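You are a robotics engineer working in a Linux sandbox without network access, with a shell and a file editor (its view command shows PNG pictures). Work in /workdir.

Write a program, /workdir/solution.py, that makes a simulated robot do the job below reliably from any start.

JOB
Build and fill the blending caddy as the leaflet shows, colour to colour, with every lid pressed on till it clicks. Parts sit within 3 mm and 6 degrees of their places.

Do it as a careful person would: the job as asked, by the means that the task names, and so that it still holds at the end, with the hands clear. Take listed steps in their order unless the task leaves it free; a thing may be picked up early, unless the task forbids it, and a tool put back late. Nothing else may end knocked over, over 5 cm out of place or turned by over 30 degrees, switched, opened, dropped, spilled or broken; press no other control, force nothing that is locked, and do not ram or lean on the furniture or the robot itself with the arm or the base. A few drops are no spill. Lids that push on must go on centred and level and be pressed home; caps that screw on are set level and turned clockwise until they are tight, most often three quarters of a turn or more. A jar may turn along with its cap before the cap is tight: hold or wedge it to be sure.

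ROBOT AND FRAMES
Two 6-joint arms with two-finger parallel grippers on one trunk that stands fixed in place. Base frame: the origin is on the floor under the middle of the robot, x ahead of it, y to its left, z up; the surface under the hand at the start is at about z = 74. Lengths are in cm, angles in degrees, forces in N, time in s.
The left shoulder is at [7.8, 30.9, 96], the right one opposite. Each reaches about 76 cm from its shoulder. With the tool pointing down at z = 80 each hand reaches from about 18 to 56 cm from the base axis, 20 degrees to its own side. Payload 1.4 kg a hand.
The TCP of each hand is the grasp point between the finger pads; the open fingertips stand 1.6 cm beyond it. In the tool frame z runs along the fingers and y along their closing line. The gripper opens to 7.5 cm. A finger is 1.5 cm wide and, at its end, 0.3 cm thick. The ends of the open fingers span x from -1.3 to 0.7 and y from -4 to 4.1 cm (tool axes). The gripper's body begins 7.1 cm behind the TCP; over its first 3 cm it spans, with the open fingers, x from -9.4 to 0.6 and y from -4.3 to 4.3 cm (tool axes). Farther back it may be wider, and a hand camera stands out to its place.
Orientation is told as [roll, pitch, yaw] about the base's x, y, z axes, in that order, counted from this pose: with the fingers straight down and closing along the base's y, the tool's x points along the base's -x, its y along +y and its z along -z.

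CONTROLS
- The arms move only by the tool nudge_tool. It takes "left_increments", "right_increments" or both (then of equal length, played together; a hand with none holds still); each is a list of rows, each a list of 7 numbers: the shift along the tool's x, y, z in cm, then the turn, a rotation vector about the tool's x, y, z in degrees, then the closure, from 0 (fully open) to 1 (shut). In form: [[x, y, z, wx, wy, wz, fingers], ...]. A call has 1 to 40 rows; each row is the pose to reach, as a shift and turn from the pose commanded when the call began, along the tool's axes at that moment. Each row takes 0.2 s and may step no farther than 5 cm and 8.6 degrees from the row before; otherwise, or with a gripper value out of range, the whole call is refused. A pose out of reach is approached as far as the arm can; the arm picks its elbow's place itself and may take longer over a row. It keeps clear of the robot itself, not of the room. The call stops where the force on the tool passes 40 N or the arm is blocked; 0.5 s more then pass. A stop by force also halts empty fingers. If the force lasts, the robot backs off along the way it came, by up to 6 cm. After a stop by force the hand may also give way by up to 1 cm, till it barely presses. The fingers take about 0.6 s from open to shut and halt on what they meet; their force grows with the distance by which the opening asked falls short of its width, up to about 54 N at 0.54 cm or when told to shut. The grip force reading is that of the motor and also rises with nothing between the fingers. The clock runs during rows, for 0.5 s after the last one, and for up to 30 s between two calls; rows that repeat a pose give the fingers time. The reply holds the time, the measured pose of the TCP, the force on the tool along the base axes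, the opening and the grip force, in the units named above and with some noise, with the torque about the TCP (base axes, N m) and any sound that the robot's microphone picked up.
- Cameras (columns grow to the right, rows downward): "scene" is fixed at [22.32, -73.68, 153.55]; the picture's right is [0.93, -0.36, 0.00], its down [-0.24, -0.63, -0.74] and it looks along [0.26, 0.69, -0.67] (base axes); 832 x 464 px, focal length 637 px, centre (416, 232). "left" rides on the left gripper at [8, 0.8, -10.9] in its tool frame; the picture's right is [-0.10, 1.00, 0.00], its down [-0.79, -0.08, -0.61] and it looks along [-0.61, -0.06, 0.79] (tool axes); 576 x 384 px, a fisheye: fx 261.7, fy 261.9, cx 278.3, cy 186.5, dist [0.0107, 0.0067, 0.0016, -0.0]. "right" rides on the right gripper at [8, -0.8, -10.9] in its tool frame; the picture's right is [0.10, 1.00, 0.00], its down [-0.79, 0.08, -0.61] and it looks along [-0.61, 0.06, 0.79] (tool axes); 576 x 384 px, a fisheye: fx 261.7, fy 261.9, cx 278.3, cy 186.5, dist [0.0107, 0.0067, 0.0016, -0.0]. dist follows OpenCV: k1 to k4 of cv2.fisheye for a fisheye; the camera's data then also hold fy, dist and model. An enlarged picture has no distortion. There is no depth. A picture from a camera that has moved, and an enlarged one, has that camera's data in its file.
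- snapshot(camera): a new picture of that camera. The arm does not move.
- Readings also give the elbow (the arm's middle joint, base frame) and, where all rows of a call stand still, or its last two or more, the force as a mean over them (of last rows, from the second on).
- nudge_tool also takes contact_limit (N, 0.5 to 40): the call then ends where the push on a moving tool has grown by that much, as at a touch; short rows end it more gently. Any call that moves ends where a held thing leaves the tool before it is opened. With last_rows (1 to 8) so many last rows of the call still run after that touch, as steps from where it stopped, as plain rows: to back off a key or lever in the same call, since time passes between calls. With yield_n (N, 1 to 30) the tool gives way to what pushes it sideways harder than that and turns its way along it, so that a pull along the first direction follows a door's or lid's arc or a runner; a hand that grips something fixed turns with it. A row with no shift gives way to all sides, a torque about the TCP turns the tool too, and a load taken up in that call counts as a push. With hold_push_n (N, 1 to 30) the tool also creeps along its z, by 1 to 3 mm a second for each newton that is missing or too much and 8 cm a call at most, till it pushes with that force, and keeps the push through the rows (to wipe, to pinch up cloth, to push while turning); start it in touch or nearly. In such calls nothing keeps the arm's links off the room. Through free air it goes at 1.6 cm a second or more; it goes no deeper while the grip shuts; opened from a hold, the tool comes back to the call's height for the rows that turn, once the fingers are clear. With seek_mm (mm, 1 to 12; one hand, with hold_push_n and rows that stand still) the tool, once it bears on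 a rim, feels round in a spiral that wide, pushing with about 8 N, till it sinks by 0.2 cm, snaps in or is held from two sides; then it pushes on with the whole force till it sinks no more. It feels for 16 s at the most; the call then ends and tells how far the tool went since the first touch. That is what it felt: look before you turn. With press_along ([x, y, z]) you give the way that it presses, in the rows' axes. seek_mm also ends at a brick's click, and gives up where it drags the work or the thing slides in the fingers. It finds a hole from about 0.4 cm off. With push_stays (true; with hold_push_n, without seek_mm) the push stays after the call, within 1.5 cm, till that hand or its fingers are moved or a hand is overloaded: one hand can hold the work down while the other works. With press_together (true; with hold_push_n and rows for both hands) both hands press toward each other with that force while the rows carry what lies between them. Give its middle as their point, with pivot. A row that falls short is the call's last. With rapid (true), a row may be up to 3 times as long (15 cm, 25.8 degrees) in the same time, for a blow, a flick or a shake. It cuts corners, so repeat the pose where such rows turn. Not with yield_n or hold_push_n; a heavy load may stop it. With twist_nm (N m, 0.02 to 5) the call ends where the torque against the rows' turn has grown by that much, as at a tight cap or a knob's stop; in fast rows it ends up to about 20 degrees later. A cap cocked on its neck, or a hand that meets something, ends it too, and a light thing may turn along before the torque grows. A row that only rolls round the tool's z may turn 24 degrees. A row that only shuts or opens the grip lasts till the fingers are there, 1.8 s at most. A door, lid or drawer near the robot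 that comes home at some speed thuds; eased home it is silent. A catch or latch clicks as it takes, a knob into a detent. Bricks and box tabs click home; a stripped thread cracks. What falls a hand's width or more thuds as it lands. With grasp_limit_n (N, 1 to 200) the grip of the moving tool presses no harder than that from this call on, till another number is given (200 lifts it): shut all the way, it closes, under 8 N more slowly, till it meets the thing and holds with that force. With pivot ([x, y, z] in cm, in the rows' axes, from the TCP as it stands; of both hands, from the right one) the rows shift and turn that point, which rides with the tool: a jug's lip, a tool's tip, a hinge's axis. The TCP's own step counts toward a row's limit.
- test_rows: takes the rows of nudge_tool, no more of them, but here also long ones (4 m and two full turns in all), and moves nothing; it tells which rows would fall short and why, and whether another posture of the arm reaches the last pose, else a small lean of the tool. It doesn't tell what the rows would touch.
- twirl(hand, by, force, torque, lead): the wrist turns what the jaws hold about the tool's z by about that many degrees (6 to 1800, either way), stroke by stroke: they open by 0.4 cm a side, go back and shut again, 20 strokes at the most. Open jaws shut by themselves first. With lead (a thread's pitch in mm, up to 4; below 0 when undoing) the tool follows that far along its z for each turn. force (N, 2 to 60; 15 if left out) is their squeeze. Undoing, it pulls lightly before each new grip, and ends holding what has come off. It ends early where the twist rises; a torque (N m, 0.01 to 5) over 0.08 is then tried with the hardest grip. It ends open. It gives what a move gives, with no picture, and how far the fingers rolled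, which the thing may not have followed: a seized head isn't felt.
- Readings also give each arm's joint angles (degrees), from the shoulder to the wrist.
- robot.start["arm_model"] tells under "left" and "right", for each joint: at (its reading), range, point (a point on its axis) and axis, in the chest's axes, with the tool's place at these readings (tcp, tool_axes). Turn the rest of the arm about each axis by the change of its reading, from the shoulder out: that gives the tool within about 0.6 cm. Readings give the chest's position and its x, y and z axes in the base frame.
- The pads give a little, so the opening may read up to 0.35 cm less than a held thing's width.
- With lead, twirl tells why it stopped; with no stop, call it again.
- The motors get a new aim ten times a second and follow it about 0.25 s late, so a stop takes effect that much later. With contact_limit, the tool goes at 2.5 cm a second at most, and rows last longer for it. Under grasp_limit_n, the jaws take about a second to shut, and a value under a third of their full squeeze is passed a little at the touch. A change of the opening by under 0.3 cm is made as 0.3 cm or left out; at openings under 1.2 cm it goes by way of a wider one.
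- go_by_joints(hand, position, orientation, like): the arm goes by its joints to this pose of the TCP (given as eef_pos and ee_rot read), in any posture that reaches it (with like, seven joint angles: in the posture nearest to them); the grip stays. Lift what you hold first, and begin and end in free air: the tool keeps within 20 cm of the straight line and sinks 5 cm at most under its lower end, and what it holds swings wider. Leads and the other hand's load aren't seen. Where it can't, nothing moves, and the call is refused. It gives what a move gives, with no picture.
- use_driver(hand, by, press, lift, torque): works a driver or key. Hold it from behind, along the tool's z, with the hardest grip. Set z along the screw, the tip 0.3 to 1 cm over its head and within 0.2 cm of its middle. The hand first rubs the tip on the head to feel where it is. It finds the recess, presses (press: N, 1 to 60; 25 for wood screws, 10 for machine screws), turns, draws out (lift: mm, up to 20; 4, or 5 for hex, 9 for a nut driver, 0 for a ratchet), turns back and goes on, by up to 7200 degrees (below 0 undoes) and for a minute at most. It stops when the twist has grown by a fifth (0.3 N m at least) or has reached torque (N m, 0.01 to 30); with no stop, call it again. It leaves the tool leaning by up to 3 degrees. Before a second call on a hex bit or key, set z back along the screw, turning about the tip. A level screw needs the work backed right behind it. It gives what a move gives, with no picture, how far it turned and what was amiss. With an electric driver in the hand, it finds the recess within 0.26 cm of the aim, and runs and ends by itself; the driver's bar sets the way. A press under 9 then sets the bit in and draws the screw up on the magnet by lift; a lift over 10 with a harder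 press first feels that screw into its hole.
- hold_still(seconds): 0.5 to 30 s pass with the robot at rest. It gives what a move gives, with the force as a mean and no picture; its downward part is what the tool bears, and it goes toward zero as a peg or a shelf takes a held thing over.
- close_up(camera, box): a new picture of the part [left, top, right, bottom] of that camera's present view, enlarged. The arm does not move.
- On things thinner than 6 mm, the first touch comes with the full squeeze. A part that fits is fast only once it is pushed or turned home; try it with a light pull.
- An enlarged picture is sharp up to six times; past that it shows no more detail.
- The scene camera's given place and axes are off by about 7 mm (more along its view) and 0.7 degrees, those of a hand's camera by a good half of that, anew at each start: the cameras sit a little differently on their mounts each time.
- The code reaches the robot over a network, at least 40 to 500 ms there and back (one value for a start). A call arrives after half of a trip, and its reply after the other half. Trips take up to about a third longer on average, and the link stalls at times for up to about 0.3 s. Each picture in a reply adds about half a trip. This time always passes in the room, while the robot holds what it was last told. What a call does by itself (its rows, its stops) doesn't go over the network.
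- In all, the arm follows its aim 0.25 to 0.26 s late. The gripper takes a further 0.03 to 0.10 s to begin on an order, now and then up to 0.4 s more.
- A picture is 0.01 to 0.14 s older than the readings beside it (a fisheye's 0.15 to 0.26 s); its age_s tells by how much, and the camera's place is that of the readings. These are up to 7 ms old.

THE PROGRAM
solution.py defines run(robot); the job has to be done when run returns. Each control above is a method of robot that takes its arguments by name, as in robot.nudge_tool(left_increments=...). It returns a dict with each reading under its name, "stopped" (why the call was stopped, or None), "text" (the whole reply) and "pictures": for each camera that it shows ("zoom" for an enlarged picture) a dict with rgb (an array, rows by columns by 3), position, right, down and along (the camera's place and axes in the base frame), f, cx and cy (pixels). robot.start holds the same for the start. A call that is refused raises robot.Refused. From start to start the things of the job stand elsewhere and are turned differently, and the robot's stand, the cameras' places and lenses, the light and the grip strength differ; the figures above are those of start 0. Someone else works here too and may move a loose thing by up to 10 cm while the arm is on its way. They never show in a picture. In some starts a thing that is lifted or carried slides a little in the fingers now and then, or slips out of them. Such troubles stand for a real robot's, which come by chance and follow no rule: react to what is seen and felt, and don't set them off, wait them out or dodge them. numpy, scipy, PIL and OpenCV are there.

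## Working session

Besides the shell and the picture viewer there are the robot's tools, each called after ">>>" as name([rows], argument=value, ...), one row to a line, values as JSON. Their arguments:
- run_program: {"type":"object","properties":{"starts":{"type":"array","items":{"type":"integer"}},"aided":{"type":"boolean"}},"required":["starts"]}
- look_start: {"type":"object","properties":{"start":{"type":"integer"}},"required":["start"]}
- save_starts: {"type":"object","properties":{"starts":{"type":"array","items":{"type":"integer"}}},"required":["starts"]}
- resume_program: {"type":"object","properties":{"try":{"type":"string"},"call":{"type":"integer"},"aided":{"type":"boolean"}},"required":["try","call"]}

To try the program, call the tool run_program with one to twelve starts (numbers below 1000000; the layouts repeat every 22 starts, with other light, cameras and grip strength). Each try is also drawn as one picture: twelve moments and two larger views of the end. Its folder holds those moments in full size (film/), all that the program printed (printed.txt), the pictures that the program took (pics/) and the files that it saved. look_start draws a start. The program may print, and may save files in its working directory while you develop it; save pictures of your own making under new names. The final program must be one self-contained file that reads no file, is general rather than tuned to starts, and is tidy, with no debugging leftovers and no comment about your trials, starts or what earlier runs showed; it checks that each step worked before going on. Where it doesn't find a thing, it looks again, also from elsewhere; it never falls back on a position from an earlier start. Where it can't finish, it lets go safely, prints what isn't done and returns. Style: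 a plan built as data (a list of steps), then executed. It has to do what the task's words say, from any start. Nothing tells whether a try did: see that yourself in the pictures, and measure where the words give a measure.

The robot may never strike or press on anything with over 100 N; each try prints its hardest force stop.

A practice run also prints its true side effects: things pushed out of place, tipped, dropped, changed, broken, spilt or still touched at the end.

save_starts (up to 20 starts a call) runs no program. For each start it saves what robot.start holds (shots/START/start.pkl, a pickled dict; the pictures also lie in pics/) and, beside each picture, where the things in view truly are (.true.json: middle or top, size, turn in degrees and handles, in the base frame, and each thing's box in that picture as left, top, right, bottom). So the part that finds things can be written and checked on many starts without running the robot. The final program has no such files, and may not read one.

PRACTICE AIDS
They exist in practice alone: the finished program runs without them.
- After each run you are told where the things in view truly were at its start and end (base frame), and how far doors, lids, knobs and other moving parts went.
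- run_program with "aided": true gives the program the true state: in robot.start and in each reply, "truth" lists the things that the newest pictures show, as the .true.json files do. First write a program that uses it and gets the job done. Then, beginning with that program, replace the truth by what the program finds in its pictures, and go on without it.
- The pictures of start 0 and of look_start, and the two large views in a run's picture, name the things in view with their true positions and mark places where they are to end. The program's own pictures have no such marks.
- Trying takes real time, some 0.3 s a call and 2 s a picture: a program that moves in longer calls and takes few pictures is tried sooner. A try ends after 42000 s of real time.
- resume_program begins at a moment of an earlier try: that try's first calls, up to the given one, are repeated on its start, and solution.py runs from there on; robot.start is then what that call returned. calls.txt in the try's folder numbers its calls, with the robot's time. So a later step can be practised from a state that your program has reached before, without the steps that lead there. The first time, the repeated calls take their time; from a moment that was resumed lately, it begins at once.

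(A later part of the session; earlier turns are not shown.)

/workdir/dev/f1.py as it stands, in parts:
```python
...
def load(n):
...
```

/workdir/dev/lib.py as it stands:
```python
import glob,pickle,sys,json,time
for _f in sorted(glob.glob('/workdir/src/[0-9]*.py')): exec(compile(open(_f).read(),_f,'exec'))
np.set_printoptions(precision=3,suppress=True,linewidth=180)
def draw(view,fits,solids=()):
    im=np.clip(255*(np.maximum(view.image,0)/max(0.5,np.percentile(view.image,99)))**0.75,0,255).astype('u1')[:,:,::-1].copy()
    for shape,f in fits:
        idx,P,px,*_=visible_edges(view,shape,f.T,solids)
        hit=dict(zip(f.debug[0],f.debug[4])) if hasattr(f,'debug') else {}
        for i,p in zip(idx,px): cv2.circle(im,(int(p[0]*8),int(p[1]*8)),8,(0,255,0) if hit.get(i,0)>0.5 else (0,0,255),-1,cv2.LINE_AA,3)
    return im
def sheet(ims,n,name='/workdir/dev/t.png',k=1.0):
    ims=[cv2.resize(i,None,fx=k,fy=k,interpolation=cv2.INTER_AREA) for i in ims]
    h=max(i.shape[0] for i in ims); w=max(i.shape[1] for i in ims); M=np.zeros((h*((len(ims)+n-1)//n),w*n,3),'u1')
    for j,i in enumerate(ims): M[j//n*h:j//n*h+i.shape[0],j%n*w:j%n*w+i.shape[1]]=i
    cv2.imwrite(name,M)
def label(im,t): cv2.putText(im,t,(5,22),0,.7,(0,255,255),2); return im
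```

View /workdir/start0/pics/000_scene.png

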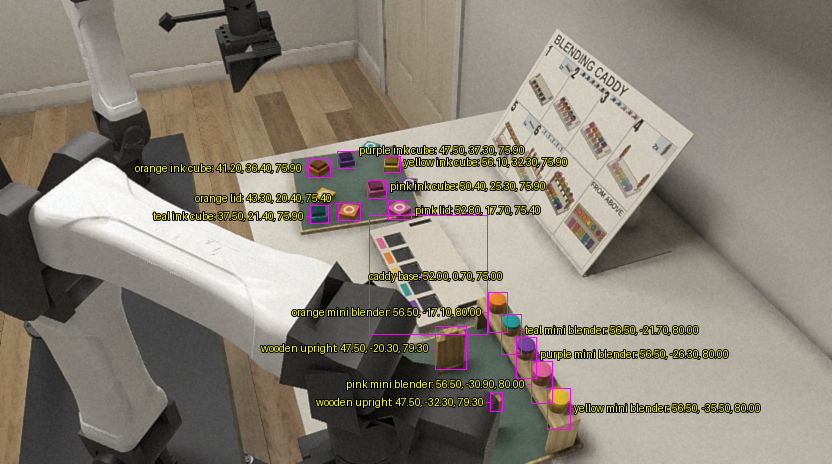

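```bash
cd /workdir; ls runs runs/012_start1 runs/012_start1/pics; cat shots/1/pics/000_scene.true.json | head -c 2500; echo; cat dev/lay.py; cat dev/a.txt dev/b.txt
```

```text
runs:
002_start0
003_start15
004_start8
005_start0
006_start5
007_start5
008_start5
009_start5
010_start5
011_start0
012_start1
012_start10
012_start11
012_start12
012_start13
012_start2
012_start3
012_start4
012_start6
012_start7
012_start8
012_start9

runs/012_start1:
calls.txt
film
film.png
log.pkl
pics
printed.txt
solution.py

runs/012_start1/pics:
000_left.json
000_left.png
000_right.json
000_right.png
000_scene.json
000_scene.png
005_zoom.json
005_zoom.png
007_zoom.json
007_zoom.png
010_zoom.json
010_zoom.png
011_zoom.json
011_zoom.png
013_zoom.json
013_zoom.png
014_zoom.json
014_zoom.png
017_zoom.json
017_zoom.png
021_zoom.json
021_zoom.png
023_zoom.json
023_zoom.png
026_zoom.json
026_zoom.png
027_zoom.json
027_zoom.png
029_zoom.json
029_zoom.png
030_zoom.json
030_zoom.png
033_zoom.json
033_zoom.png
{"time_s": 0.0, "things": [{"name": "caddy base", "centre": [50.0, 13.2, 75.0], "size": [25.2, 13.0, 2.0], "yaw": -160.0, "tilt": 0, "foot_top_z": [74.0, 76.0], "box": [391, 233, 463, 272]}, {"name": "pink ink cube", "centre": [46.7, 37.0, 75.9], "size": [3.3, 3.3, 2.1], "yaw": 12.0, "tilt": 0, "foot_top_z": [74.9, 77.0], "box": [413, 309, 428, 323]}, {"name": "pink mini blender", "centre": [57.5, -19.5, 80.0], "size": [2.7, 2.7, 7.5], "yaw": -99.0, "tilt": 0, "foot_top_z": [76.3, 83.8], "box": [439, 154, 447, 176]}, {"name": "orange ink cube", "centre": [50.0, 43.6, 75.9], "size": [3.3, 3.3, 2.1], "yaw": -133.0, "tilt": 0, "foot_top_z": [74.9, 77.0], "box": [391, 324, 409, 341]}, {"name": "orange mini blender", "centre": [59.7, -5.9, 80.0], "size": [2.7, 2.7, 7.5], "yaw": -99.0, "tilt": 0, "foot_top_z":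 [76.3, 83.8], "box": [419, 179, 428, 190]}, {"name": "yellow ink cube", "centre": [60.9, 42.1, 75.9], "size": [3.3, 3.3, 2.1], "yaw": -110.0, "tilt": 0, "foot_top_z": [74.9, 77.0], "box": [353, 309, 371, 326]}, {"name": "yellow mini blender", "centre": [56.7, -24.1, 80.0], "size": [2.7, 2.7, 7.5], "yaw": -99.0, "tilt": 0, "foot_top_z": [76.3, 83.8], "box": [445, 146, 454, 168]}, {"name": "teal ink cube", "centre": [41.8, 30.7, 75.9], "size": [3.3, 3.3, 2.1], "yaw": -14.0, "tilt": 0, "foot_top_z": [74.9, 77.0], "box": [437, 295, 454, 311]}, {"name": "teal mini blender", "centre": [59.0, -10.4, 80.0], "size": [2.7, 2.7, 7.5], "yaw": -99.0, "tilt": 0, "foot_top_z": [76.3, 83.8], "box": [426, 170, 434, 192]}, {"name": "purple ink cube", "centre": [39.7, 39.6, 75.9], "size": [3.3, 3.3, 2.1], "yaw": -75.0, "tilt": 0, "foot_top_z": [74.9, 77.0], "box": [437, 323, 451, 338]}, {"name": "purple mini blender", "centre": [58.2, -15.0, 80.0], "size": [2.7, 2.7, 7.5], "yaw": -99.0, "tilt": 0, "foot_top_z": [76.3, 83.8], "box": [432, 162, 441, 184]}, {"name": "wooden upright", "centre": [50.3, -7.6, 79.3], "size": [1.0, 4.4, 8.8], "yaw": -99.0, "tilt": 0, "foot_top_z": [74.9, 83.7], "box": [447, 182, 462, 209]}, {"name": "wooden upright", "centre": [48.4, -19.4, 79.3], "size": [1.0, 4.4, 8.8], "yaw": -99.0, "tilt": 0, "foot_top_z": [74.9, 83.7], "box": [463, 161, 478, 187]}, {"name": "tool rail", "centre": [41.2, -12.1, 76.2], "size": [24.8, 4.2, 1.0], "yaw": -99.0, "tilt": 0, "foot_top_z": [75.7, 76.7], "box": [464, 175, 508, 227]}, {"name": "pink lid", "centre": [56.7, 31.0, 75.4], "size": [3.3, 3.3, 1.1], "yaw": -97.0, "tilt": 0, "foot_top_z": [74.9, 76.0], "box": [38
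import json,numpy as np,cv2
ims=[]
for s in range(20):
    T={}
    for c in ('scene','left','right'):
        for t in json.load(open(f'shots/{s}/pics/000_{c}.true.json'))['things']: T[(t['name'],tuple(t['centre']))]=t
    im=np.full((300,420,3),255,np.uint8)
    P=lambda x,y:(int(210-y*3.8),int(300-x*3.8))
    for y in (30,-30):
        cv2.circle(im,P(6,y),int(48*3.8),(200,200,200),1); cv2.circle(im,P(6,y),int(58*3.8),(200,200,255),1)
    for t in T.values():
        a=np.radians(t['yaw']); R=np.array([[np.cos(a),-np.sin(a)],[np.sin(a),np.cos(a)]])
        c=np.array(t['centre'][:2]); pts=[P(*(c+R@(np.array(k)*t['size'][:2])/2)) for k in ((1,1),(1,-1),(-1,-1),(-1,1))]
        cv2.polylines(im,[np.array(pts)],True,(0,0,0) if t['tilt']<3 else (0,0,255),1)
        if 'base' in t['name']:
            for k in range(-2,3): cv2.circle(im,P(*(c+R@[4.2*k,-2.6])),4,(255,0,0),-1)
        if t['tilt']>=3 or (('cube' in t['name'] or 'lid' in t['name']) and abs(t['foot_top_z'][0]-74.9)>0.05): print(s,t['name'],t['centre'],t['tilt'],t['foot_top_z'])
    cv2.putText(im,str(s),(5,25),0,0.8,(0,0,255),2); cv2.rectangle(im,(0,0),(419,299),(0,0,0),1); ims.append(im[30:240])
cv2.imwrite('dev/t.png',np.vstack([np.hstack(ims[i:i+4]) for i in range(0,20,4)]))
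start 1 views [0, 1, 2, 3, 4, 7, 8] off [ 0.5  0.4  0.   2.4  1.7 -1.2 -1.  -1.   2.6  0.3 -1.5 -1.4] rms 0.75 base err [-1.03 -0.37] 0.3
    tr 1.00/0.65 | pl 0.61/0.59 ERR 1.3 | pc 0.85/0.44 ERR 1.4 | pb 0.60/0.42 | ol 0.49/0.48 ERR 10.8 | oc 0.64/0.50 ERR 59.4 | ob 0.80/0.50 | yl 1.00/0.46 | yc 0.96/0.62 | yb 0.72/0.48 ERR 2.0 | tl 0.53/0.45 | tc 0.50/0.45 ERR 27.0 | tb 0.72/0.38 ERR 1.2 | pl 0.88/0.54 | pc 0.95/0.45 | pb 0.77/0.38 | wu 0.89/0.72 | wu 0.81/0.72 ERR 1.7
start 2 views [0, 1, 2, 3, 4, 7, 8, 9] off [ 2.4  0.1  0.5  2.3  1.6  1.1  1.5 -0.   0.1 -1.2 -0.4 -2.1] rms 0.69 base err [-0.55  1.31] 1.5
    tr 1.00/0.46 | pl 0.92/0.53 ERR 1.7 | pc 0.83/0.45 ERR 1.4 | pb 0.64/0.45 ERR 1.5 | ol 1.00/0.78 ERR 1.5 | oc 0.93/0.84 ERR 2.1 | ob 0.72/0.50 ERR 1.4 | yl 0.74/0.46 | yc 0.90/0.68 ERR 1.7 | yb 0.70/0.53 ERR 1.4 | tl 0.83/0.56 | tc 0.97/0.61 ERR 2.1 | tb 0.74/0.40 | pl 0.46/0.46 | pc 0.93/0.51 ERR 1.8 | pb 0.71/0.46 ERR 1.2 | wu 0.88/0.68 ERR 1.2 | wu 0.71/0.68 ERR 1.3
start 3 views [1, 2, 3, 7, 8] off [-3.2  0.2 -0.5 -6.   1.1 -0.6 -4.9 -0.2  2.   2.6 -1.7  2.4] rms 0.53 base err [ 0.78 -2.85] -4.0
    tr 1.00/0.66 ERR 2.4 | pl 0.92/0.54 ERR 3.1 | pc 0.99/0.45 ERR 3.4 | pb 0.67/0.45 ERR 3.6 | ol 1.00/0.53 ERR 3.4 | oc 0.84/0.60 ERR 4.0 | ob 0.77/0.51 ERR 3.3 | yl 1.00/0.45 | yc 0.99/0.43 ERR 4.7 | yb 0.67/0.51 ERR 4.2 | tl 0.60/0.59 | tc 0.96/0.55 ERR 3.6 | tb 0.76/0.40 ERR 3.4 | pl 0.82/0.53 | pc 0.96/0.51 ERR 4.5 | pb 0.78/0.35 ERR 3.7 | wu 0.90/0.83 ERR 3.1 | wu 0.83/0.71 ERR 25.7
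start 4 views [2, 3, 4, 7, 8, 9] off [ 0.5  0.3 -0.3 -0.7 -1.  -2.1  1.   0.  -0.3 -2.3  1.1 -0.2] rms 0.75 base err [0.5  0.35] 0.8
    tr 0.98/0.67 | pl 0.89/0.45 | pc 0.83/0.46 | pb 0.65/0.42 | ol 0.49/0.36 ERR 8.1 | oc 0.76/0.57 ERR 2.1 | ob 0.78/0.52 | yl 0.87/0.50 | yc 0.95/0.46 | yb 0.76/0.54 | tl 0.71/0.47 | tc 0.90/0.40 | tb 0.71/0.43 | pl 0.73/0.56 | pc 0.82/0.38 ERR 1.2 | pb 0.72/0.45 | wu 0.96/0.70 ERR 4.5 | wu 0.94/0.70
start 6 views [2, 3, 4, 7, 8, 9] off [-1.3  0.  -0.4 -2.4 -0.7 -1.1 -0.4  0.4 -0.2 -0.6  1.4 -1.6] rms 0.58 base err [ 0.65 -0.97] -1.1
    tr 1.00/0.67 | pl 0.62/0.53 ERR 2.2 | pc 0.86/0.40 ERR 1.5 | pb 0.57/0.37 ERR 1.2 | ol 0.97/0.47 | oc 0.73/0.59 ERR 1.5 | ob 0.71/0.51 | yl 0.66/0.54 | yc 0.95/0.51 ERR 1.4 | yb 0.73/0.61 ERR 1.2 | tl 0.97/0.47 | tc 0.83/0.58 ERR 1.4 | tb 0.67/0.33 | pl 0.57/0.49 | pc 0.94/0.47 ERR 1.5 | pb 0.65/0.39 | wu 0.90/0.86 | wu 0.86/0.77 ERR 23.4
start 7 views [0, 2, 3, 4, 7, 8, 9] off [ 1.   0.7 -0.1  1.5  3.6  0.7 -0.4  0.1  0.5  1.1 -0.2 -2.8] rms 0.72 base err [-0.75 -0.4 ] 0.5
    tr 1.00/0.55 | pl 0.79/0.42 | pc 0.86/0.48 | pb 0.75/0.42 | ol 0.88/0.52 | oc 0.95/0.59 ERR 2.5 | ob 0.74/0.67 | yl 0.88/0.56 | yc 0.88/0.44 | yb 0.64/0.52 | tl 0.99/0.47 | tc 0.83/0.49 | tb 0.76/0.39 | pl 1.00/0.54 | pc 0.89/0.55 | pb 0.77/0.35 | wu 0.88/0.70 | wu 0.75/0.70
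[-0.095 -0.051  0.179  0.865] [0.341 0.359 0.313 0.043] 0.7863247863247863 [0.037 0.041 0.018 0.045]
start 8 views [2, 3, 4, 7, 8, 9] off [ 0.1  0.4 -0.1 -1.2  3.2 -2.1 -1.  -0.1  0.8  0.3  0.5 -3.4] rms 0.53 base err [ 0.11 -1.04] -0.8
    tr 1.00/0.66 ERR 1.2 | pl 1.00/0.47 ERR 1.3 | pc 0.72/0.28 ERR 1.3 | pb 0.57/0.35 ERR 1.5 | ol 1.00/0.39 ERR 1.2 | oc 0.91/0.46 | ob 0.65/0.51 ERR 1.3 | yl 0.88/0.39 | yc 0.90/0.31 ERR 1.3 | yb 0.63/0.52 ERR 1.5 | tl 1.00/0.54 | tc 0.98/0.31 | tb 0.65/0.38 ERR 1.2 | pl 0.98/0.47 | pc 0.88/0.36 | pb 0.67/0.43 ERR 1.5 | wu 0.92/0.77 | wu 0.92/0.77 ERR 1.2
start 9 views [2, 3, 4, 7, 8, 9] off [-0.4  0.2  0.1 -0.4 -0.4 -3.3 -1.   0.1  0.5  0.6 -0.3 -1.2] rms 0.46 base err [-0.15 -0.67] -0.8
    tr 1.00/0.69 | pl 0.97/0.52 | pc 0.86/0.40 | pb 0.58/0.41 | ol 0.54/0.38 ERR 16.1 | oc 0.64/0.45 ERR 81.4 | ob 0.77/0.56 ERR 1.3 | yl 0.93/0.43 | yc 0.79/0.37 | yb 0.71/0.41 ERR 1.4 | tl 0.63/0.59 | tc 0.96/0.37 | tb 0.75/0.38 | pl 1.00/0.52 | pc 0.87/0.40 | pb 0.72/0.39 | wu 0.90/0.67 | wu 0.83/0.67 ERR 1.6
start 10 views [2, 3, 4, 7, 8, 9] off [-0.2 -0.2  0.6  1.  -1.3  1.7 -0.6  0.6  0.   1.2 -1.8  2.9] rms 0.72 base err [-0.52  0.44] -0.4
    tr 0.98/0.74 | pl 0.69/0.58 | pc 0.98/0.25 | pb 0.56/0.47 | ol 0.85/0.57 | oc 0.92/0.59 | ob 0.72/0.63 | yl 0.54/0.41 | yc 0.35/0.28 ERR 21.5 | yb 0.58/0.49 | tl 0.77/0.56 | tc 0.92/0.39 | tb 0.64/0.44 ERR 1.3 | pl 1.00/0.54 | pc 0.75/0.48 | pb 0.68/0.41 | wu 0.91/0.75 | wu 0.78/0.75 ERR 1.8
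start 11 views [0, 1, 2, 3, 4, 7, 8, 9] off [ 1.1  0.5 -0.3  1.4  2.4 -1.6  0.1  0.1  0.1  0.6  0.5 -2.9] rms 0.55 base err [-0.49 -0.15] 0.6
    tr 1.00/0.67 | pl 1.00/0.47 | pc 0.91/0.39 | pb 0.60/0.39 | ol 0.45/0.37 ERR 7.2 | oc 0.59/0.54 ERR 70.1 | ob 0.76/0.63 | yl 0.95/0.42 | yc 0.97/0.44 | yb 0.72/0.43 | tl 0.69/0.55 | tc 0.96/0.48 | tb 0.70/0.50 | pl 0.95/0.45 | pc 0.88/0.45 | pb 0.69/0.39 | wu 0.94/0.70 | wu 0.92/0.70
start 12 views [2, 3, 4, 7, 8, 9] off [ 2.4  0.5  1.   2.9  3.4 -2.2  0.3 -0.1  0.7  0.5 -0.2  0.5] rms 0.7 base err [-0.74  0.38] 1.0
    tr 1.00/0.65 | pl 0.88/0.49 ERR 1.9 | pc 0.88/0.33 ERR 1.6 | pb 0.56/0.49 | ol 0.96/0.51 ERR 2.1 | oc 0.95/0.45 ERR 1.9 | ob 0.77/0.61 | yl 0.93/0.43 | yc 0.91/0.37 ERR 2.6 | yb 0.68/0.44 | tl 0.96/0.57 | tc 0.92/0.43 | tb 0.68/0.45 | pl 1.00/0.53 | pc 0.98/0.41 ERR 2.2 | pb 0.69/0.38 | wu 0.92/0.80 | wu 0.87/0.80
start 13 views [2, 3, 4, 7, 8, 9] off [-0.9  0.1  0.1 -0.6  0.3  2.8 -0.1  0.5  0.4  1.4  1.7 -0.4] rms 0.36 base err [-0.23 -0.42] -0.6
    tr 0.99/0.50 | pl 0.88/0.63 | pc 0.98/0.43 ERR 1.8 | pb 0.55/0.44 ERR 1.3 | ol 0.40/0.38 ERR 68.9 | oc 0.67/0.54 | ob 0.71/0.59 | yl 1.00/0.51 | yc 0.66/0.64 | yb 0.67/0.63 | tl 0.92/0.54 | tc 0.88/0.50 | tb 0.63/0.28 | pl 1.00/0.52 | pc 0.94/0.47 | pb 0.69/0.39 ERR 1.3 | wu 1.00/0.65 | wu 0.92/0.65
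[-0.168  0.009  0.204  0.834] [0.316 0.297 0.446 0.107] 0.37584608041939616 [0.127 0.063 0.198 0.099]
```

```bash
cd /workdir; python dev/lay.py; cp dev/t.png dev/t2.png; cd dev; cat > s1.py <<'E'
from f1 import *
ims=[]
for n in map(int,sys.argv[1:]):
    A,V,F,tr=load(n)
    ims+=[label(draw(V[k],[]),f'{n}/{k}') for k in (0,1,2,3,7,8)]
print(ims[0].shape)
sheet(ims,3,k=0.8)
E
python s1.py 1
```

```text
2 pink ink cube [34.9, 21.9, 75.5] 20 [74.0, 77.1]
3 pink lid [35.8, 31.7, 75.4] 24 [74.0, 76.8]
4 purple ink cube [34.5, 23.9, 75.5] 17 [74.0, 77.0]
4 orange lid [37.0, 38.0, 75.1] 16 [74.0, 76.3]
5 pink lid [50.3, 31.6, 75.4] 22 [74.0, 76.7]
6 orange ink cube [30.1, 49.5, 75.7] 19 [74.0, 77.4]
6 teal ink cube [55.9, 35.6, 75.7] 19 [74.0, 77.4]
6 orange lid [31.5, 27.4, 75.1] 16 [74.0, 76.2]
7 pink ink cube [53.3, 48.5, 75.8] 21 [73.9, 77.6]
7 teal ink cube [30.9, 22.8, 75.8] 21 [73.9, 77.6]
7 purple ink cube [28.0, 39.0, 75.0] 0 [74.0, 76.1]
8 pink ink cube [34.7, 43.4, 75.7] 19 [74.0, 77.4]
9 yellow ink cube [60.2, 23.0, 75.5] 20 [74.0, 77.1]
9 orange lid [59.7, 29.9, 75.2] 24 [74.0, 76.4]
10 purple ink cube [30.1, 35.2, 75.0] 0 [74.0, 76.1]
11 orange lid [30.3, 51.8, 75.2] 17 [74.0, 76.4]
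12 teal ink cube [31.7, 12.0, 75.6] 16 [74.0, 77.2]
13 orange ink cube [23.9, 47.1, 75.6] 16 [74.0, 77.2]
13 orange lid [40.0, 52.5, 75.3] 24 [74.0, 76.6]
14 orange ink cube [28.5, 42.7, 75.0] 0 [74.0, 76.1]
15 purple ink cube [29.1, 42.5, 75.6] 16 [74.0, 77.3]
16 orange ink cube [36.2, 40.1, 75.7] 18 [74.0, 77.4]
17 orange ink cube [33.6, 41.5, 75.0] 0 [74.0, 76.1]
17 yellow ink cube [61.1, 37.2, 75.7] 18 [74.0, 77.3]
17 orange lid [36.3, 48.2, 75.1] 21 [74.0, 76.2]
18 teal ink cube [35.0, 28.5, 75.6] 24 [74.0, 77.2]
18 pink lid [60.7, 29.1, 75.1] 17 [74.0, 76.3]
19 orange ink cube [22.8, 33.0, 75.0] 0 [74.0, 76.1]
19 yellow ink cube [51.2, 35.0, 75.6] 20 [74.0, 77.2]
(576, 576, 3)
```

View /workdir/dev/t2.png

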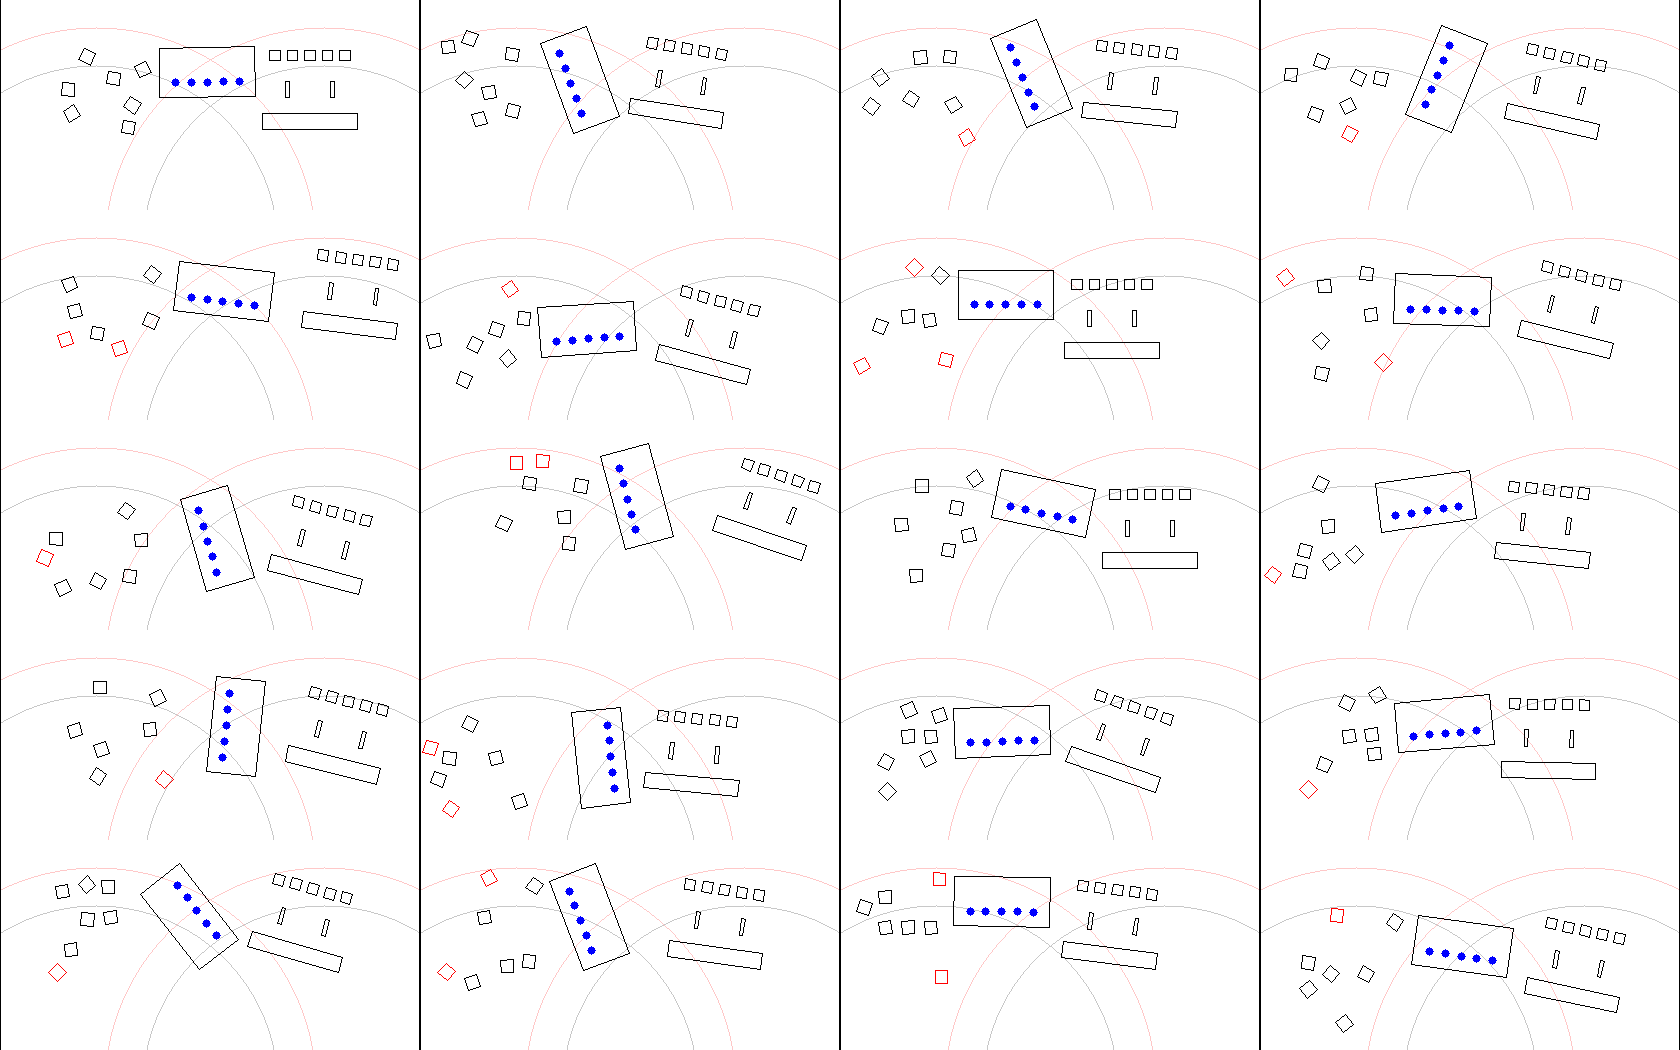

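View /workdir/dev/t.png

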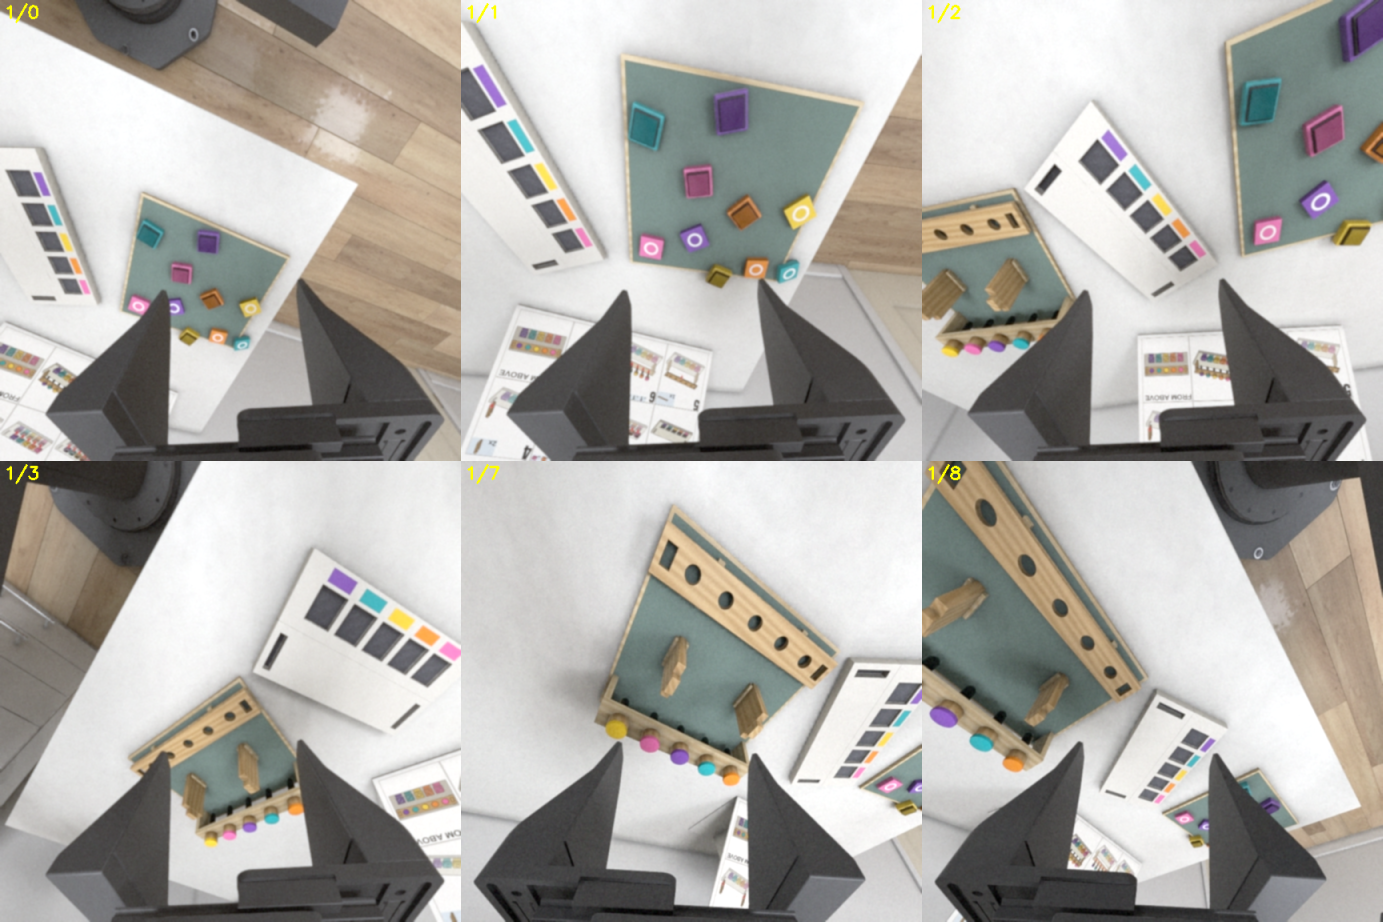

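```bash
cd /workdir; cat dev/exp3.py; for r in 007_start5 008_start5 009_start5 010_start5; do echo == $r; head -c 2500 runs/$r/printed.txt; done
```

```text
import pickle, time, os
CAM={'left':np.array([8,.8,-10.9]),'right':np.array([8,-.8,-10.9])}
def run(robot):
    log=[]
    A={h:Arm0(robot,h) for h in('left','right')}
    things=robot.start['truth']
    def get(n): return [t for t in things if t['name']==n][0]
    base=get('caddy base')
    B=pose(rv([0,0,np.radians(base['yaw'])]),base['centre'])
    rng=np.random.default_rng(0)
    for a in A.values(): a.park()
    for h,names in (('right',['wooden upright','tool rail','purple mini blender']),('left',['pink ink cube','yellow ink cube','orange lid'])):
        sh=np.array([6,30 if h=='left' else -30]); K=A[h].K; a=A[h]
        a.go(from_rpy([30,0,92],[0,-10,30 if h=='right' else -30]))
        a.go(from_rpy([27,0,80],[0,0,75 if h=='right' else -75]))
        for g in (0,0.3,0.56,0.85,1):
            a.g=g; r=a.play([a.C]*6)
            for box in ([130,100,430,384],[200,120,360,280]):
                z=robot.close_up(camera=h,box=box)
                log.append((h,'finger',{k:v for k,v in r.items() if k!='pictures'},z['pictures']['zoom']))
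        a.g=0; a.line([0,0,12])
        for name in names:
          t=get(name); n=0
          while n<8:
            yaw=rng.uniform(-110,110); p=np.array(t['centre'],float)
            b=np.arctan2(*(p[:2]-sh)[::-1]); tilt=np.radians(rng.uniform(-20,25))
            T=pose(rv(np.array([np.sin(b),-np.cos(b),0])*tilt)@rv([0,0,b+np.radians(yaw)])@R0,p)
            dist=rng.uniform(16,19)+(6 if h=='right' else 0)
            T=T@pose(None,-(CAM[h]+dist*np.array([-0.3,0,0.95])))
            q,e=K.ik(T,np.radians([0,40,70,60,90,0]))
            if e>0.01 or np.min(np.r_[q-K.lim[:,0],K.lim[:,1]-q])<0.05 or q[2]<0.4 or T[2,3]<(87 if h=='right' else 80.5): continue
            r=a.goq(q,5)
            w=140 if 'rail' in name else 75 if h=='right' else 55
            z=robot.close_up(camera=h,box=[278-w,max(0,96-w),278+w,96+w])
            log.append((h,t,{k:v for k,v in r.items() if k!='pictures'},z['pictures']['zoom'])); n+=1
        a.park()
    pickle.dump(log,open('log.pkl','wb'))
    p=(B@[0,-2.9,1,1])[:3]; a=A['left']; a.g=0
    a.go(from_rpy(p+[0,0,5],[0,0,base['yaw']+90]))
    r=a.line([0,0,-6],0.3,contact_limit=6); print(r['left_eef_pos'])
    r=a.line([0,0,0.1],hold=2); a.g=1; r=a.play([a.C]*6); print(r['left_eef_pos'],r['left_finger_gap'],r['left_grasp_force'])
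    robot.snapshot(camera='left')
    for k in range(4):
        r=a.line([-3,0,0],0.5); print(r['left_eef_pos'],r['left_ee_rot'],r['left_wrist_force'],r['left_finger_gap'],r['stopped'])
    for k in range(4):
        r=a.play([a.C@pose(rv([0,0,np.radians(2*i)])) for i in range(1,7)]); print(r['left_eef_pos'],r['left_ee_rot'],r['left_wrist_force'],r['left_wrist_torque'],r['left_finger_gap'],r['stopped'])
    robot.snapshot(camera='left')
    a.g=0; a.play([a.C]*5)
    r=a.line([0,0,8]); a.park()
    robot.snapshot(camera='scene')
== 007_start5
STOP stopped in row 16 (left hand): the force on the tool changed by as much as was asked; the commanded pose now lies on the row's line, as far along as the tool got
t: 280.8
left_eef_pos: [36.96, 10.95, 77.05]
left_ee_rot: [-0.2, 0.1, -89.3]
left_wrist_force: [-1.1, 0.5, 1.3]
left_wrist_torque: [0.0, -0.01, 0.02]
left_finger_gap: 0.0
left_grasp_force: 44.3
left_joint angles: [37.1, 39.7, 0.0, 101.3, 39.2, 90.0, -52.3]
left_elbow: [21.01, 18.61, 116.31]
right_eef_pos: [29.42, -43.75, 97.42]
right_ee_rot: [-0.3, -5.0, -29.7]
right_wrist_force: [0.1, 0.1, -0.3]
right_wrist_torque: [-0.01, 0.03, -0.01]
right_finger_gap: 7.49
right_grasp_force: 0.0
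right_joint angles: [-30.2, 4.9, 0.0, 100.1, 70.0, 90.3, -0.5]
right_elbow: [9.69, -32.1, 122.29]
left joints allow a turn about the tool's z of: [60.0, -180.0]
chest position: [0.01, 0.02, 96.0]
chest axes: [[1.0, 0.0, 0.0], [0.0, 1.0, 0.0], [0.0, 0.0, 1.0]]
stopped in row 16 (left hand): the force on the tool changed by as much as was asked; the commanded pose now lies on the row's line, as far along as the tool got
[37.04, 10.96, 77.09] [-0.9, 0.0, 0.6]
[38.58, 10.92, 77.34] [-5.4, -0.7, 2.1] None
[39.56, 11.13, 77.5] [-9.9, -0.4, 3.1] None
[44.78, 11.17, 77.6] [-5.5, 1.7, 4.1] None
[48.11, 10.99, 77.6] [-5.5, 0.3, 3.3] None
== 008_start5
STOP stopped in row 17 (left hand): the force on the tool changed by as much as was asked; the commanded pose now lies on the row's line, as far along as the tool got
[36.72, 10.98, 77.01]
[36.87, 10.83, 77.07] 4.95 57.3
[36.35, 10.66, 77.07] [-0.4, -5.7, 3.2] [9.1, -1.5, 3.1] 4.95 None
[35.0, 10.57, 76.98] [-0.5, -9.9, 2.5] [12.3, 1.2, 6.1] 4.95 None
[32.83, 10.39, 77.01] [-0.7, -12.0, 2.2] [11.1, 0.2, 6.0] 4.95 None
[30.38, 10.11, 77.02] [-1.0, -13.7, 2.1] [12.7, -1.4, 2.4] 4.95 None
[29.65, 9.84, 77.03] [0.0, -12.1, -0.3] [9.5, 3.9, 9.3] [-0.5, -0.14, 1.04] 4.95 None
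[29.03, 9.84, 77.07] [2.2, -10.7, -10.9] [9.1, 5.4, 15.9] [-0.59, -0.14, 1.35] 5.11 None
STOP stopped in row 6 (left hand): the held thing left the tool; the commanded pose is now the measured one
[28.4, 7.97, 77.21] [-1.0, -10.4, -25.3] [2.0, -0.5, 4.6] [0.08, -0.02, 0.78] 1.21 stopped in row 6 (left hand): the held thing left the tool; the commanded pose is now the measured one
[28.25, 8.02, 77.21] [1.0, -10.3, -31.3] [3.3, -0.3, 8.4] [-0.02, 0.29, 1.45] 1.25 None
== 009_start5
sync None [ 0.11  0.13  0.09  0.28 -0.19  0.11]
sync None [0.09 0.11 0.01 0.48 0.32 0.29]
[[ -0.19   0.77   0.61  31.29]
 [  0.22   0.64  -0.73  -0.48]
 [ -0.96  -0.01  -0.29 102.04]
 [  0.     0.     0.     1.  ]]
plain 
 [[1.25 0.91 1.06 0.34 0.42 0.59]
 [0.38 0.55 0.41 0.14 0.15 0.14]
 [0.46 0.73 0.55 0.09 0.11 0.1 ]
 [0.32 0.27 0.74 0.09 0.15 0.08]
 [1.19 0.73 0.59 0.16 0.2  0.19]
 [1.06 0.98 0.74 0.17 0.29 0.2 ]]
same 
 [[1.22 1.85 1.09 0.5  0.35 0.71]
 [0.91 1.46 1.79 0.42 0.14 0.57]
 [0.58 0.72 0.81 0.15 0.16 0.14]
 [0.61 0.78 1.07 0.11 0.18 0.11]
 [0.54 0.91 0.76 0.12 0.23 0.13]
 [0.77 0.53 1.02 0.18 0.15 0.16]]
dither 
 [[0.97 1.31 1.08 0.46 0.34 0.7 ]
 [0.49 0.86 0.82 0.22 0.16 0.22]
 [0.72 1.07 0.59 0.15 0.17 0.19]
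 [0.56 0.57 0.67 0.14 0.14 0.07]
 [0.91 1.16 1.03 0.18 0.21 0.1 ]
 [0.84 1.3  1.1  0.18 0.24 0.07]]
dither2 
 [[0.95 1.29 1.32 0.51 0.39 0.78]
 [0.44 0.51 0.64 0.14 0.13 0.14]
 [0.83 1.2  1.28 0.29 0.22 0.2 ]
 [0.49 0.88 0.61 0.21 0.11 0.15]
 [0.88 1.03 0.74 0.21 0.19 0.13]
 [0.65 0.86 0.5  0.15 0.14 0.16]]
80 [23.93 -2.03 80.3 ] [ 0.02  0.24  0.32 -0.67 -0.3  -0.28] [-0.3, 0.11, 0.59] [0.02, 0.01, -0.03]
77 [23.96 -2.12 77.26] [ 0.03  0.08  0.54 -0.72 -0.3  -0.17] [-0.1, 0.27, 0.67] [-0.03, 0.02, -0.03]
76 [23.91 -2.05 76.16] [ 0.04  0.04  0.33 -0.57 -0.3  -0.16] [-0.31, 0.58, 0.73] [-0.02, 0.01, 0.01]
75.5 [23.89 -2.04 75.75] [ 0.06  0.11  0.43 -0.84 -0.3  -0.14] [-0.63, 0.61, 4.18] [-0.04, -0.03, -0.03]
75 [23.91 -2.   75.67] [ 0.01  0.62  0.61 -1.62 -0.3  -0.19] [0.1, -0.66, 12.03] [-0.11, -0.03, -0.05]
74.5 [23.86 -1.95 75.58] [ 0.03  1.13  0.75 -2.47 -0.3  -0.17] [0.13, -0.2, 20.52] [-0.15, -0.09, -0.04]
74 [23.72 -1.75 75.42] [ 0.11  1.35  1.09 -3.84 -0.21 -0.09] [0.52, -1.05, 28.79] [-0.21, -0.08, -0.01]
73 [23.63 -1.5  74.98] [ 0.04  2.03  1.19 -5.32 -0.22 -0.16] [0.59, -1.12, 38.26] [-0.29, -0.13, -0.05]
STOP stopped in row 2 (left hand): the force on the tool passed its limit at 50 N (the readings are from after the stop); the commanded pose is now the measured one
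Traceback (most recent call last):
  File "solution.py", line 249, in run
    T[2,3]=z; r=a.go(T,hold=4,speed=1.5); print(z,a.T[:3,3],deg(a.aim-a.q),r['left_mean force'],r['left_wrist_torque'])
sync None [ 0.08  0.19 -0.02  0.33 -0.3  -0.02]
sync None [-0.06  0.08  0.01  0.41  0.2   0.04]
[[ -0.19   0.77   0.61  31.3 ]
 [  0.21   0.64  -0.73  -0.41]
 [ -0.96  -0.01  -0.29 101.97]
 [  0.     0.     0.     1.  ]]
80 [23.83 -1.93 80.03] [ 0.07  0.4  -0.61  0.31 -0.3  -0.23] [-0.39, 0.05, 0.41] 61.5 [0.01, 0.05, -0.02]
77 [23.94 -2.03 77.17] [-0.01  0.22  0.06 -0.28 -0.3  -0.21] [-0.53, 0.7, 0.5] 63.6 [-0.01, 0.04, 0.0]
76 [23.89 -2.08 76.16] [ 0.09  0.35 -0.17  0.03 -0.3  -0.11] [0.01, 0.35, 0.72] 65.4 [0.01, 0.02, -0.03]
75.75 [23.91 -2.05 75.85] [ 0.04  0.13  0.03 -0.16 -0.3  -0.16] [-0.34, 0.61, 0.79] 67.1 [0.02, 0.05, 0.02]
75.5 [23.89 -2.04 75.77] [ 0.06  0.47 -0.12 -0.25 -0.3  -0.14] [-0.44, 0.88, 4.67] 68.8 [-0.02, 0.0, -0.04]
75.25 [23.92 -2.   75.73] [-0.01  0.7   0.01 -0.71 -0.3  -0.11] [-0.23, -0.48, 9.11] 70.5 [-0.07, -0.05, -0.04]
75 [23.88 -2.01 75.67] [ 0.05  0.89  0.16 -1.15 -0.3  -0.15] [-0.5, 0.63, 12.94] 72.3 [-0.1, -0.05, 0.01]
74.75 [23.89 -2.   75.63] [ 0.02  1.01  0.48 -1.78 -0.3  -0.08] [-0.22, 0.13, 17.2] 74.0 [-0.14, -0.09, -0.02]
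74.5 [23.86 -1.96 75.58] [ 0.03  1.28  0.49 -2.17 -0.3  -0.07] [0.25, -1.07, 22.0] 75.7 [-0.13, -0.12, -0.01]
74.5 [23.86 -1.96 75.58] [ 0.03  1.28  0.49 -2.17 -0.3  -0.07] [0.22, -0.29, 21.93] 77.5 [-0.14, -0.12, -0.03]
74.75 [23.84 -2.01 75.63] [ 0.1   1.03  0.43 -1.76 -0.3  -0.1 ] [-0.13, -0.19, 17.47] 79.2 [-0.11, -0.07, -0.03]
75 [23.89 -2.03 75.68] [ 0.05  0.69  0.52 -1.51 -0.3  -0.15] [0.16, -1.03, 13.94] 80.9 [-0.08, -0.03, 0.01]
75.25 [23.92 -2.02 75.72] [ 0.    0.65  0.07 -0.72 -0.3  -0.1 ] [0.88, -2.44, 11.39] 82.7 [-0.09, 0.0, -0.06]
75.5 [23.93 -2.03 75.77] [-0.    0.45 -0.09 -0.26 -0.3  -0.1 ] [0.07, -2.33, 6.8] 84.4 [-0.02, -0.02, -0.04]
76 [23.95 -2.02 75.86] [-0.04 -0.08 -0.22  0.4  -0.3  -0.14] [0.41, -1.44, -0.11] 86.1 [-0.05, -0.03, 0.01]
77 [23.92 -2.04 76.78] [ 0.02 -0.26 -0.11  0.38 -0.3  -0.18] [0.27, -0.19, -1.03] 87.8 [-0.01, -0.02, 0.01]
80 [25.8  -5.91 80.18] [ 0.03  0.44 -0.3  -0.19 -0.41 -0.35] [-0.09, 0.15, 0.61] 96.5 [-0.01, 0.03, -0.01]
77 [25.89 -5.99 78.28] [-0.02  1.48  0.77 -2.38 -0.38 -0.37] None 97.8 [0.0, 0.06, -0.05]
76 [25.89 -5.98 78.24] [ 0.    2.8   0.98 -3.81 -0.31 -0.28] None 98.7 [-0.03, 0.03, 0.01]
75.75 [25.88 -5.97 78.23] [ 0.01  3.13  1.03 -4.19 -0.31 -0.28] [0.15, -0.04, 0.72] 100.5 [-0.01, 0.04, -0.02]
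75.5 [25.88 -5.94 78.18] [-0.04  3.35  1.17 -4.65 -0.38 -0.39] [-0.12, -0.27, 0.67] 102.2 [0.0, 0.03, -0.02]
75.25 [25.88 -5.93 78.18] [-0.05  3
```

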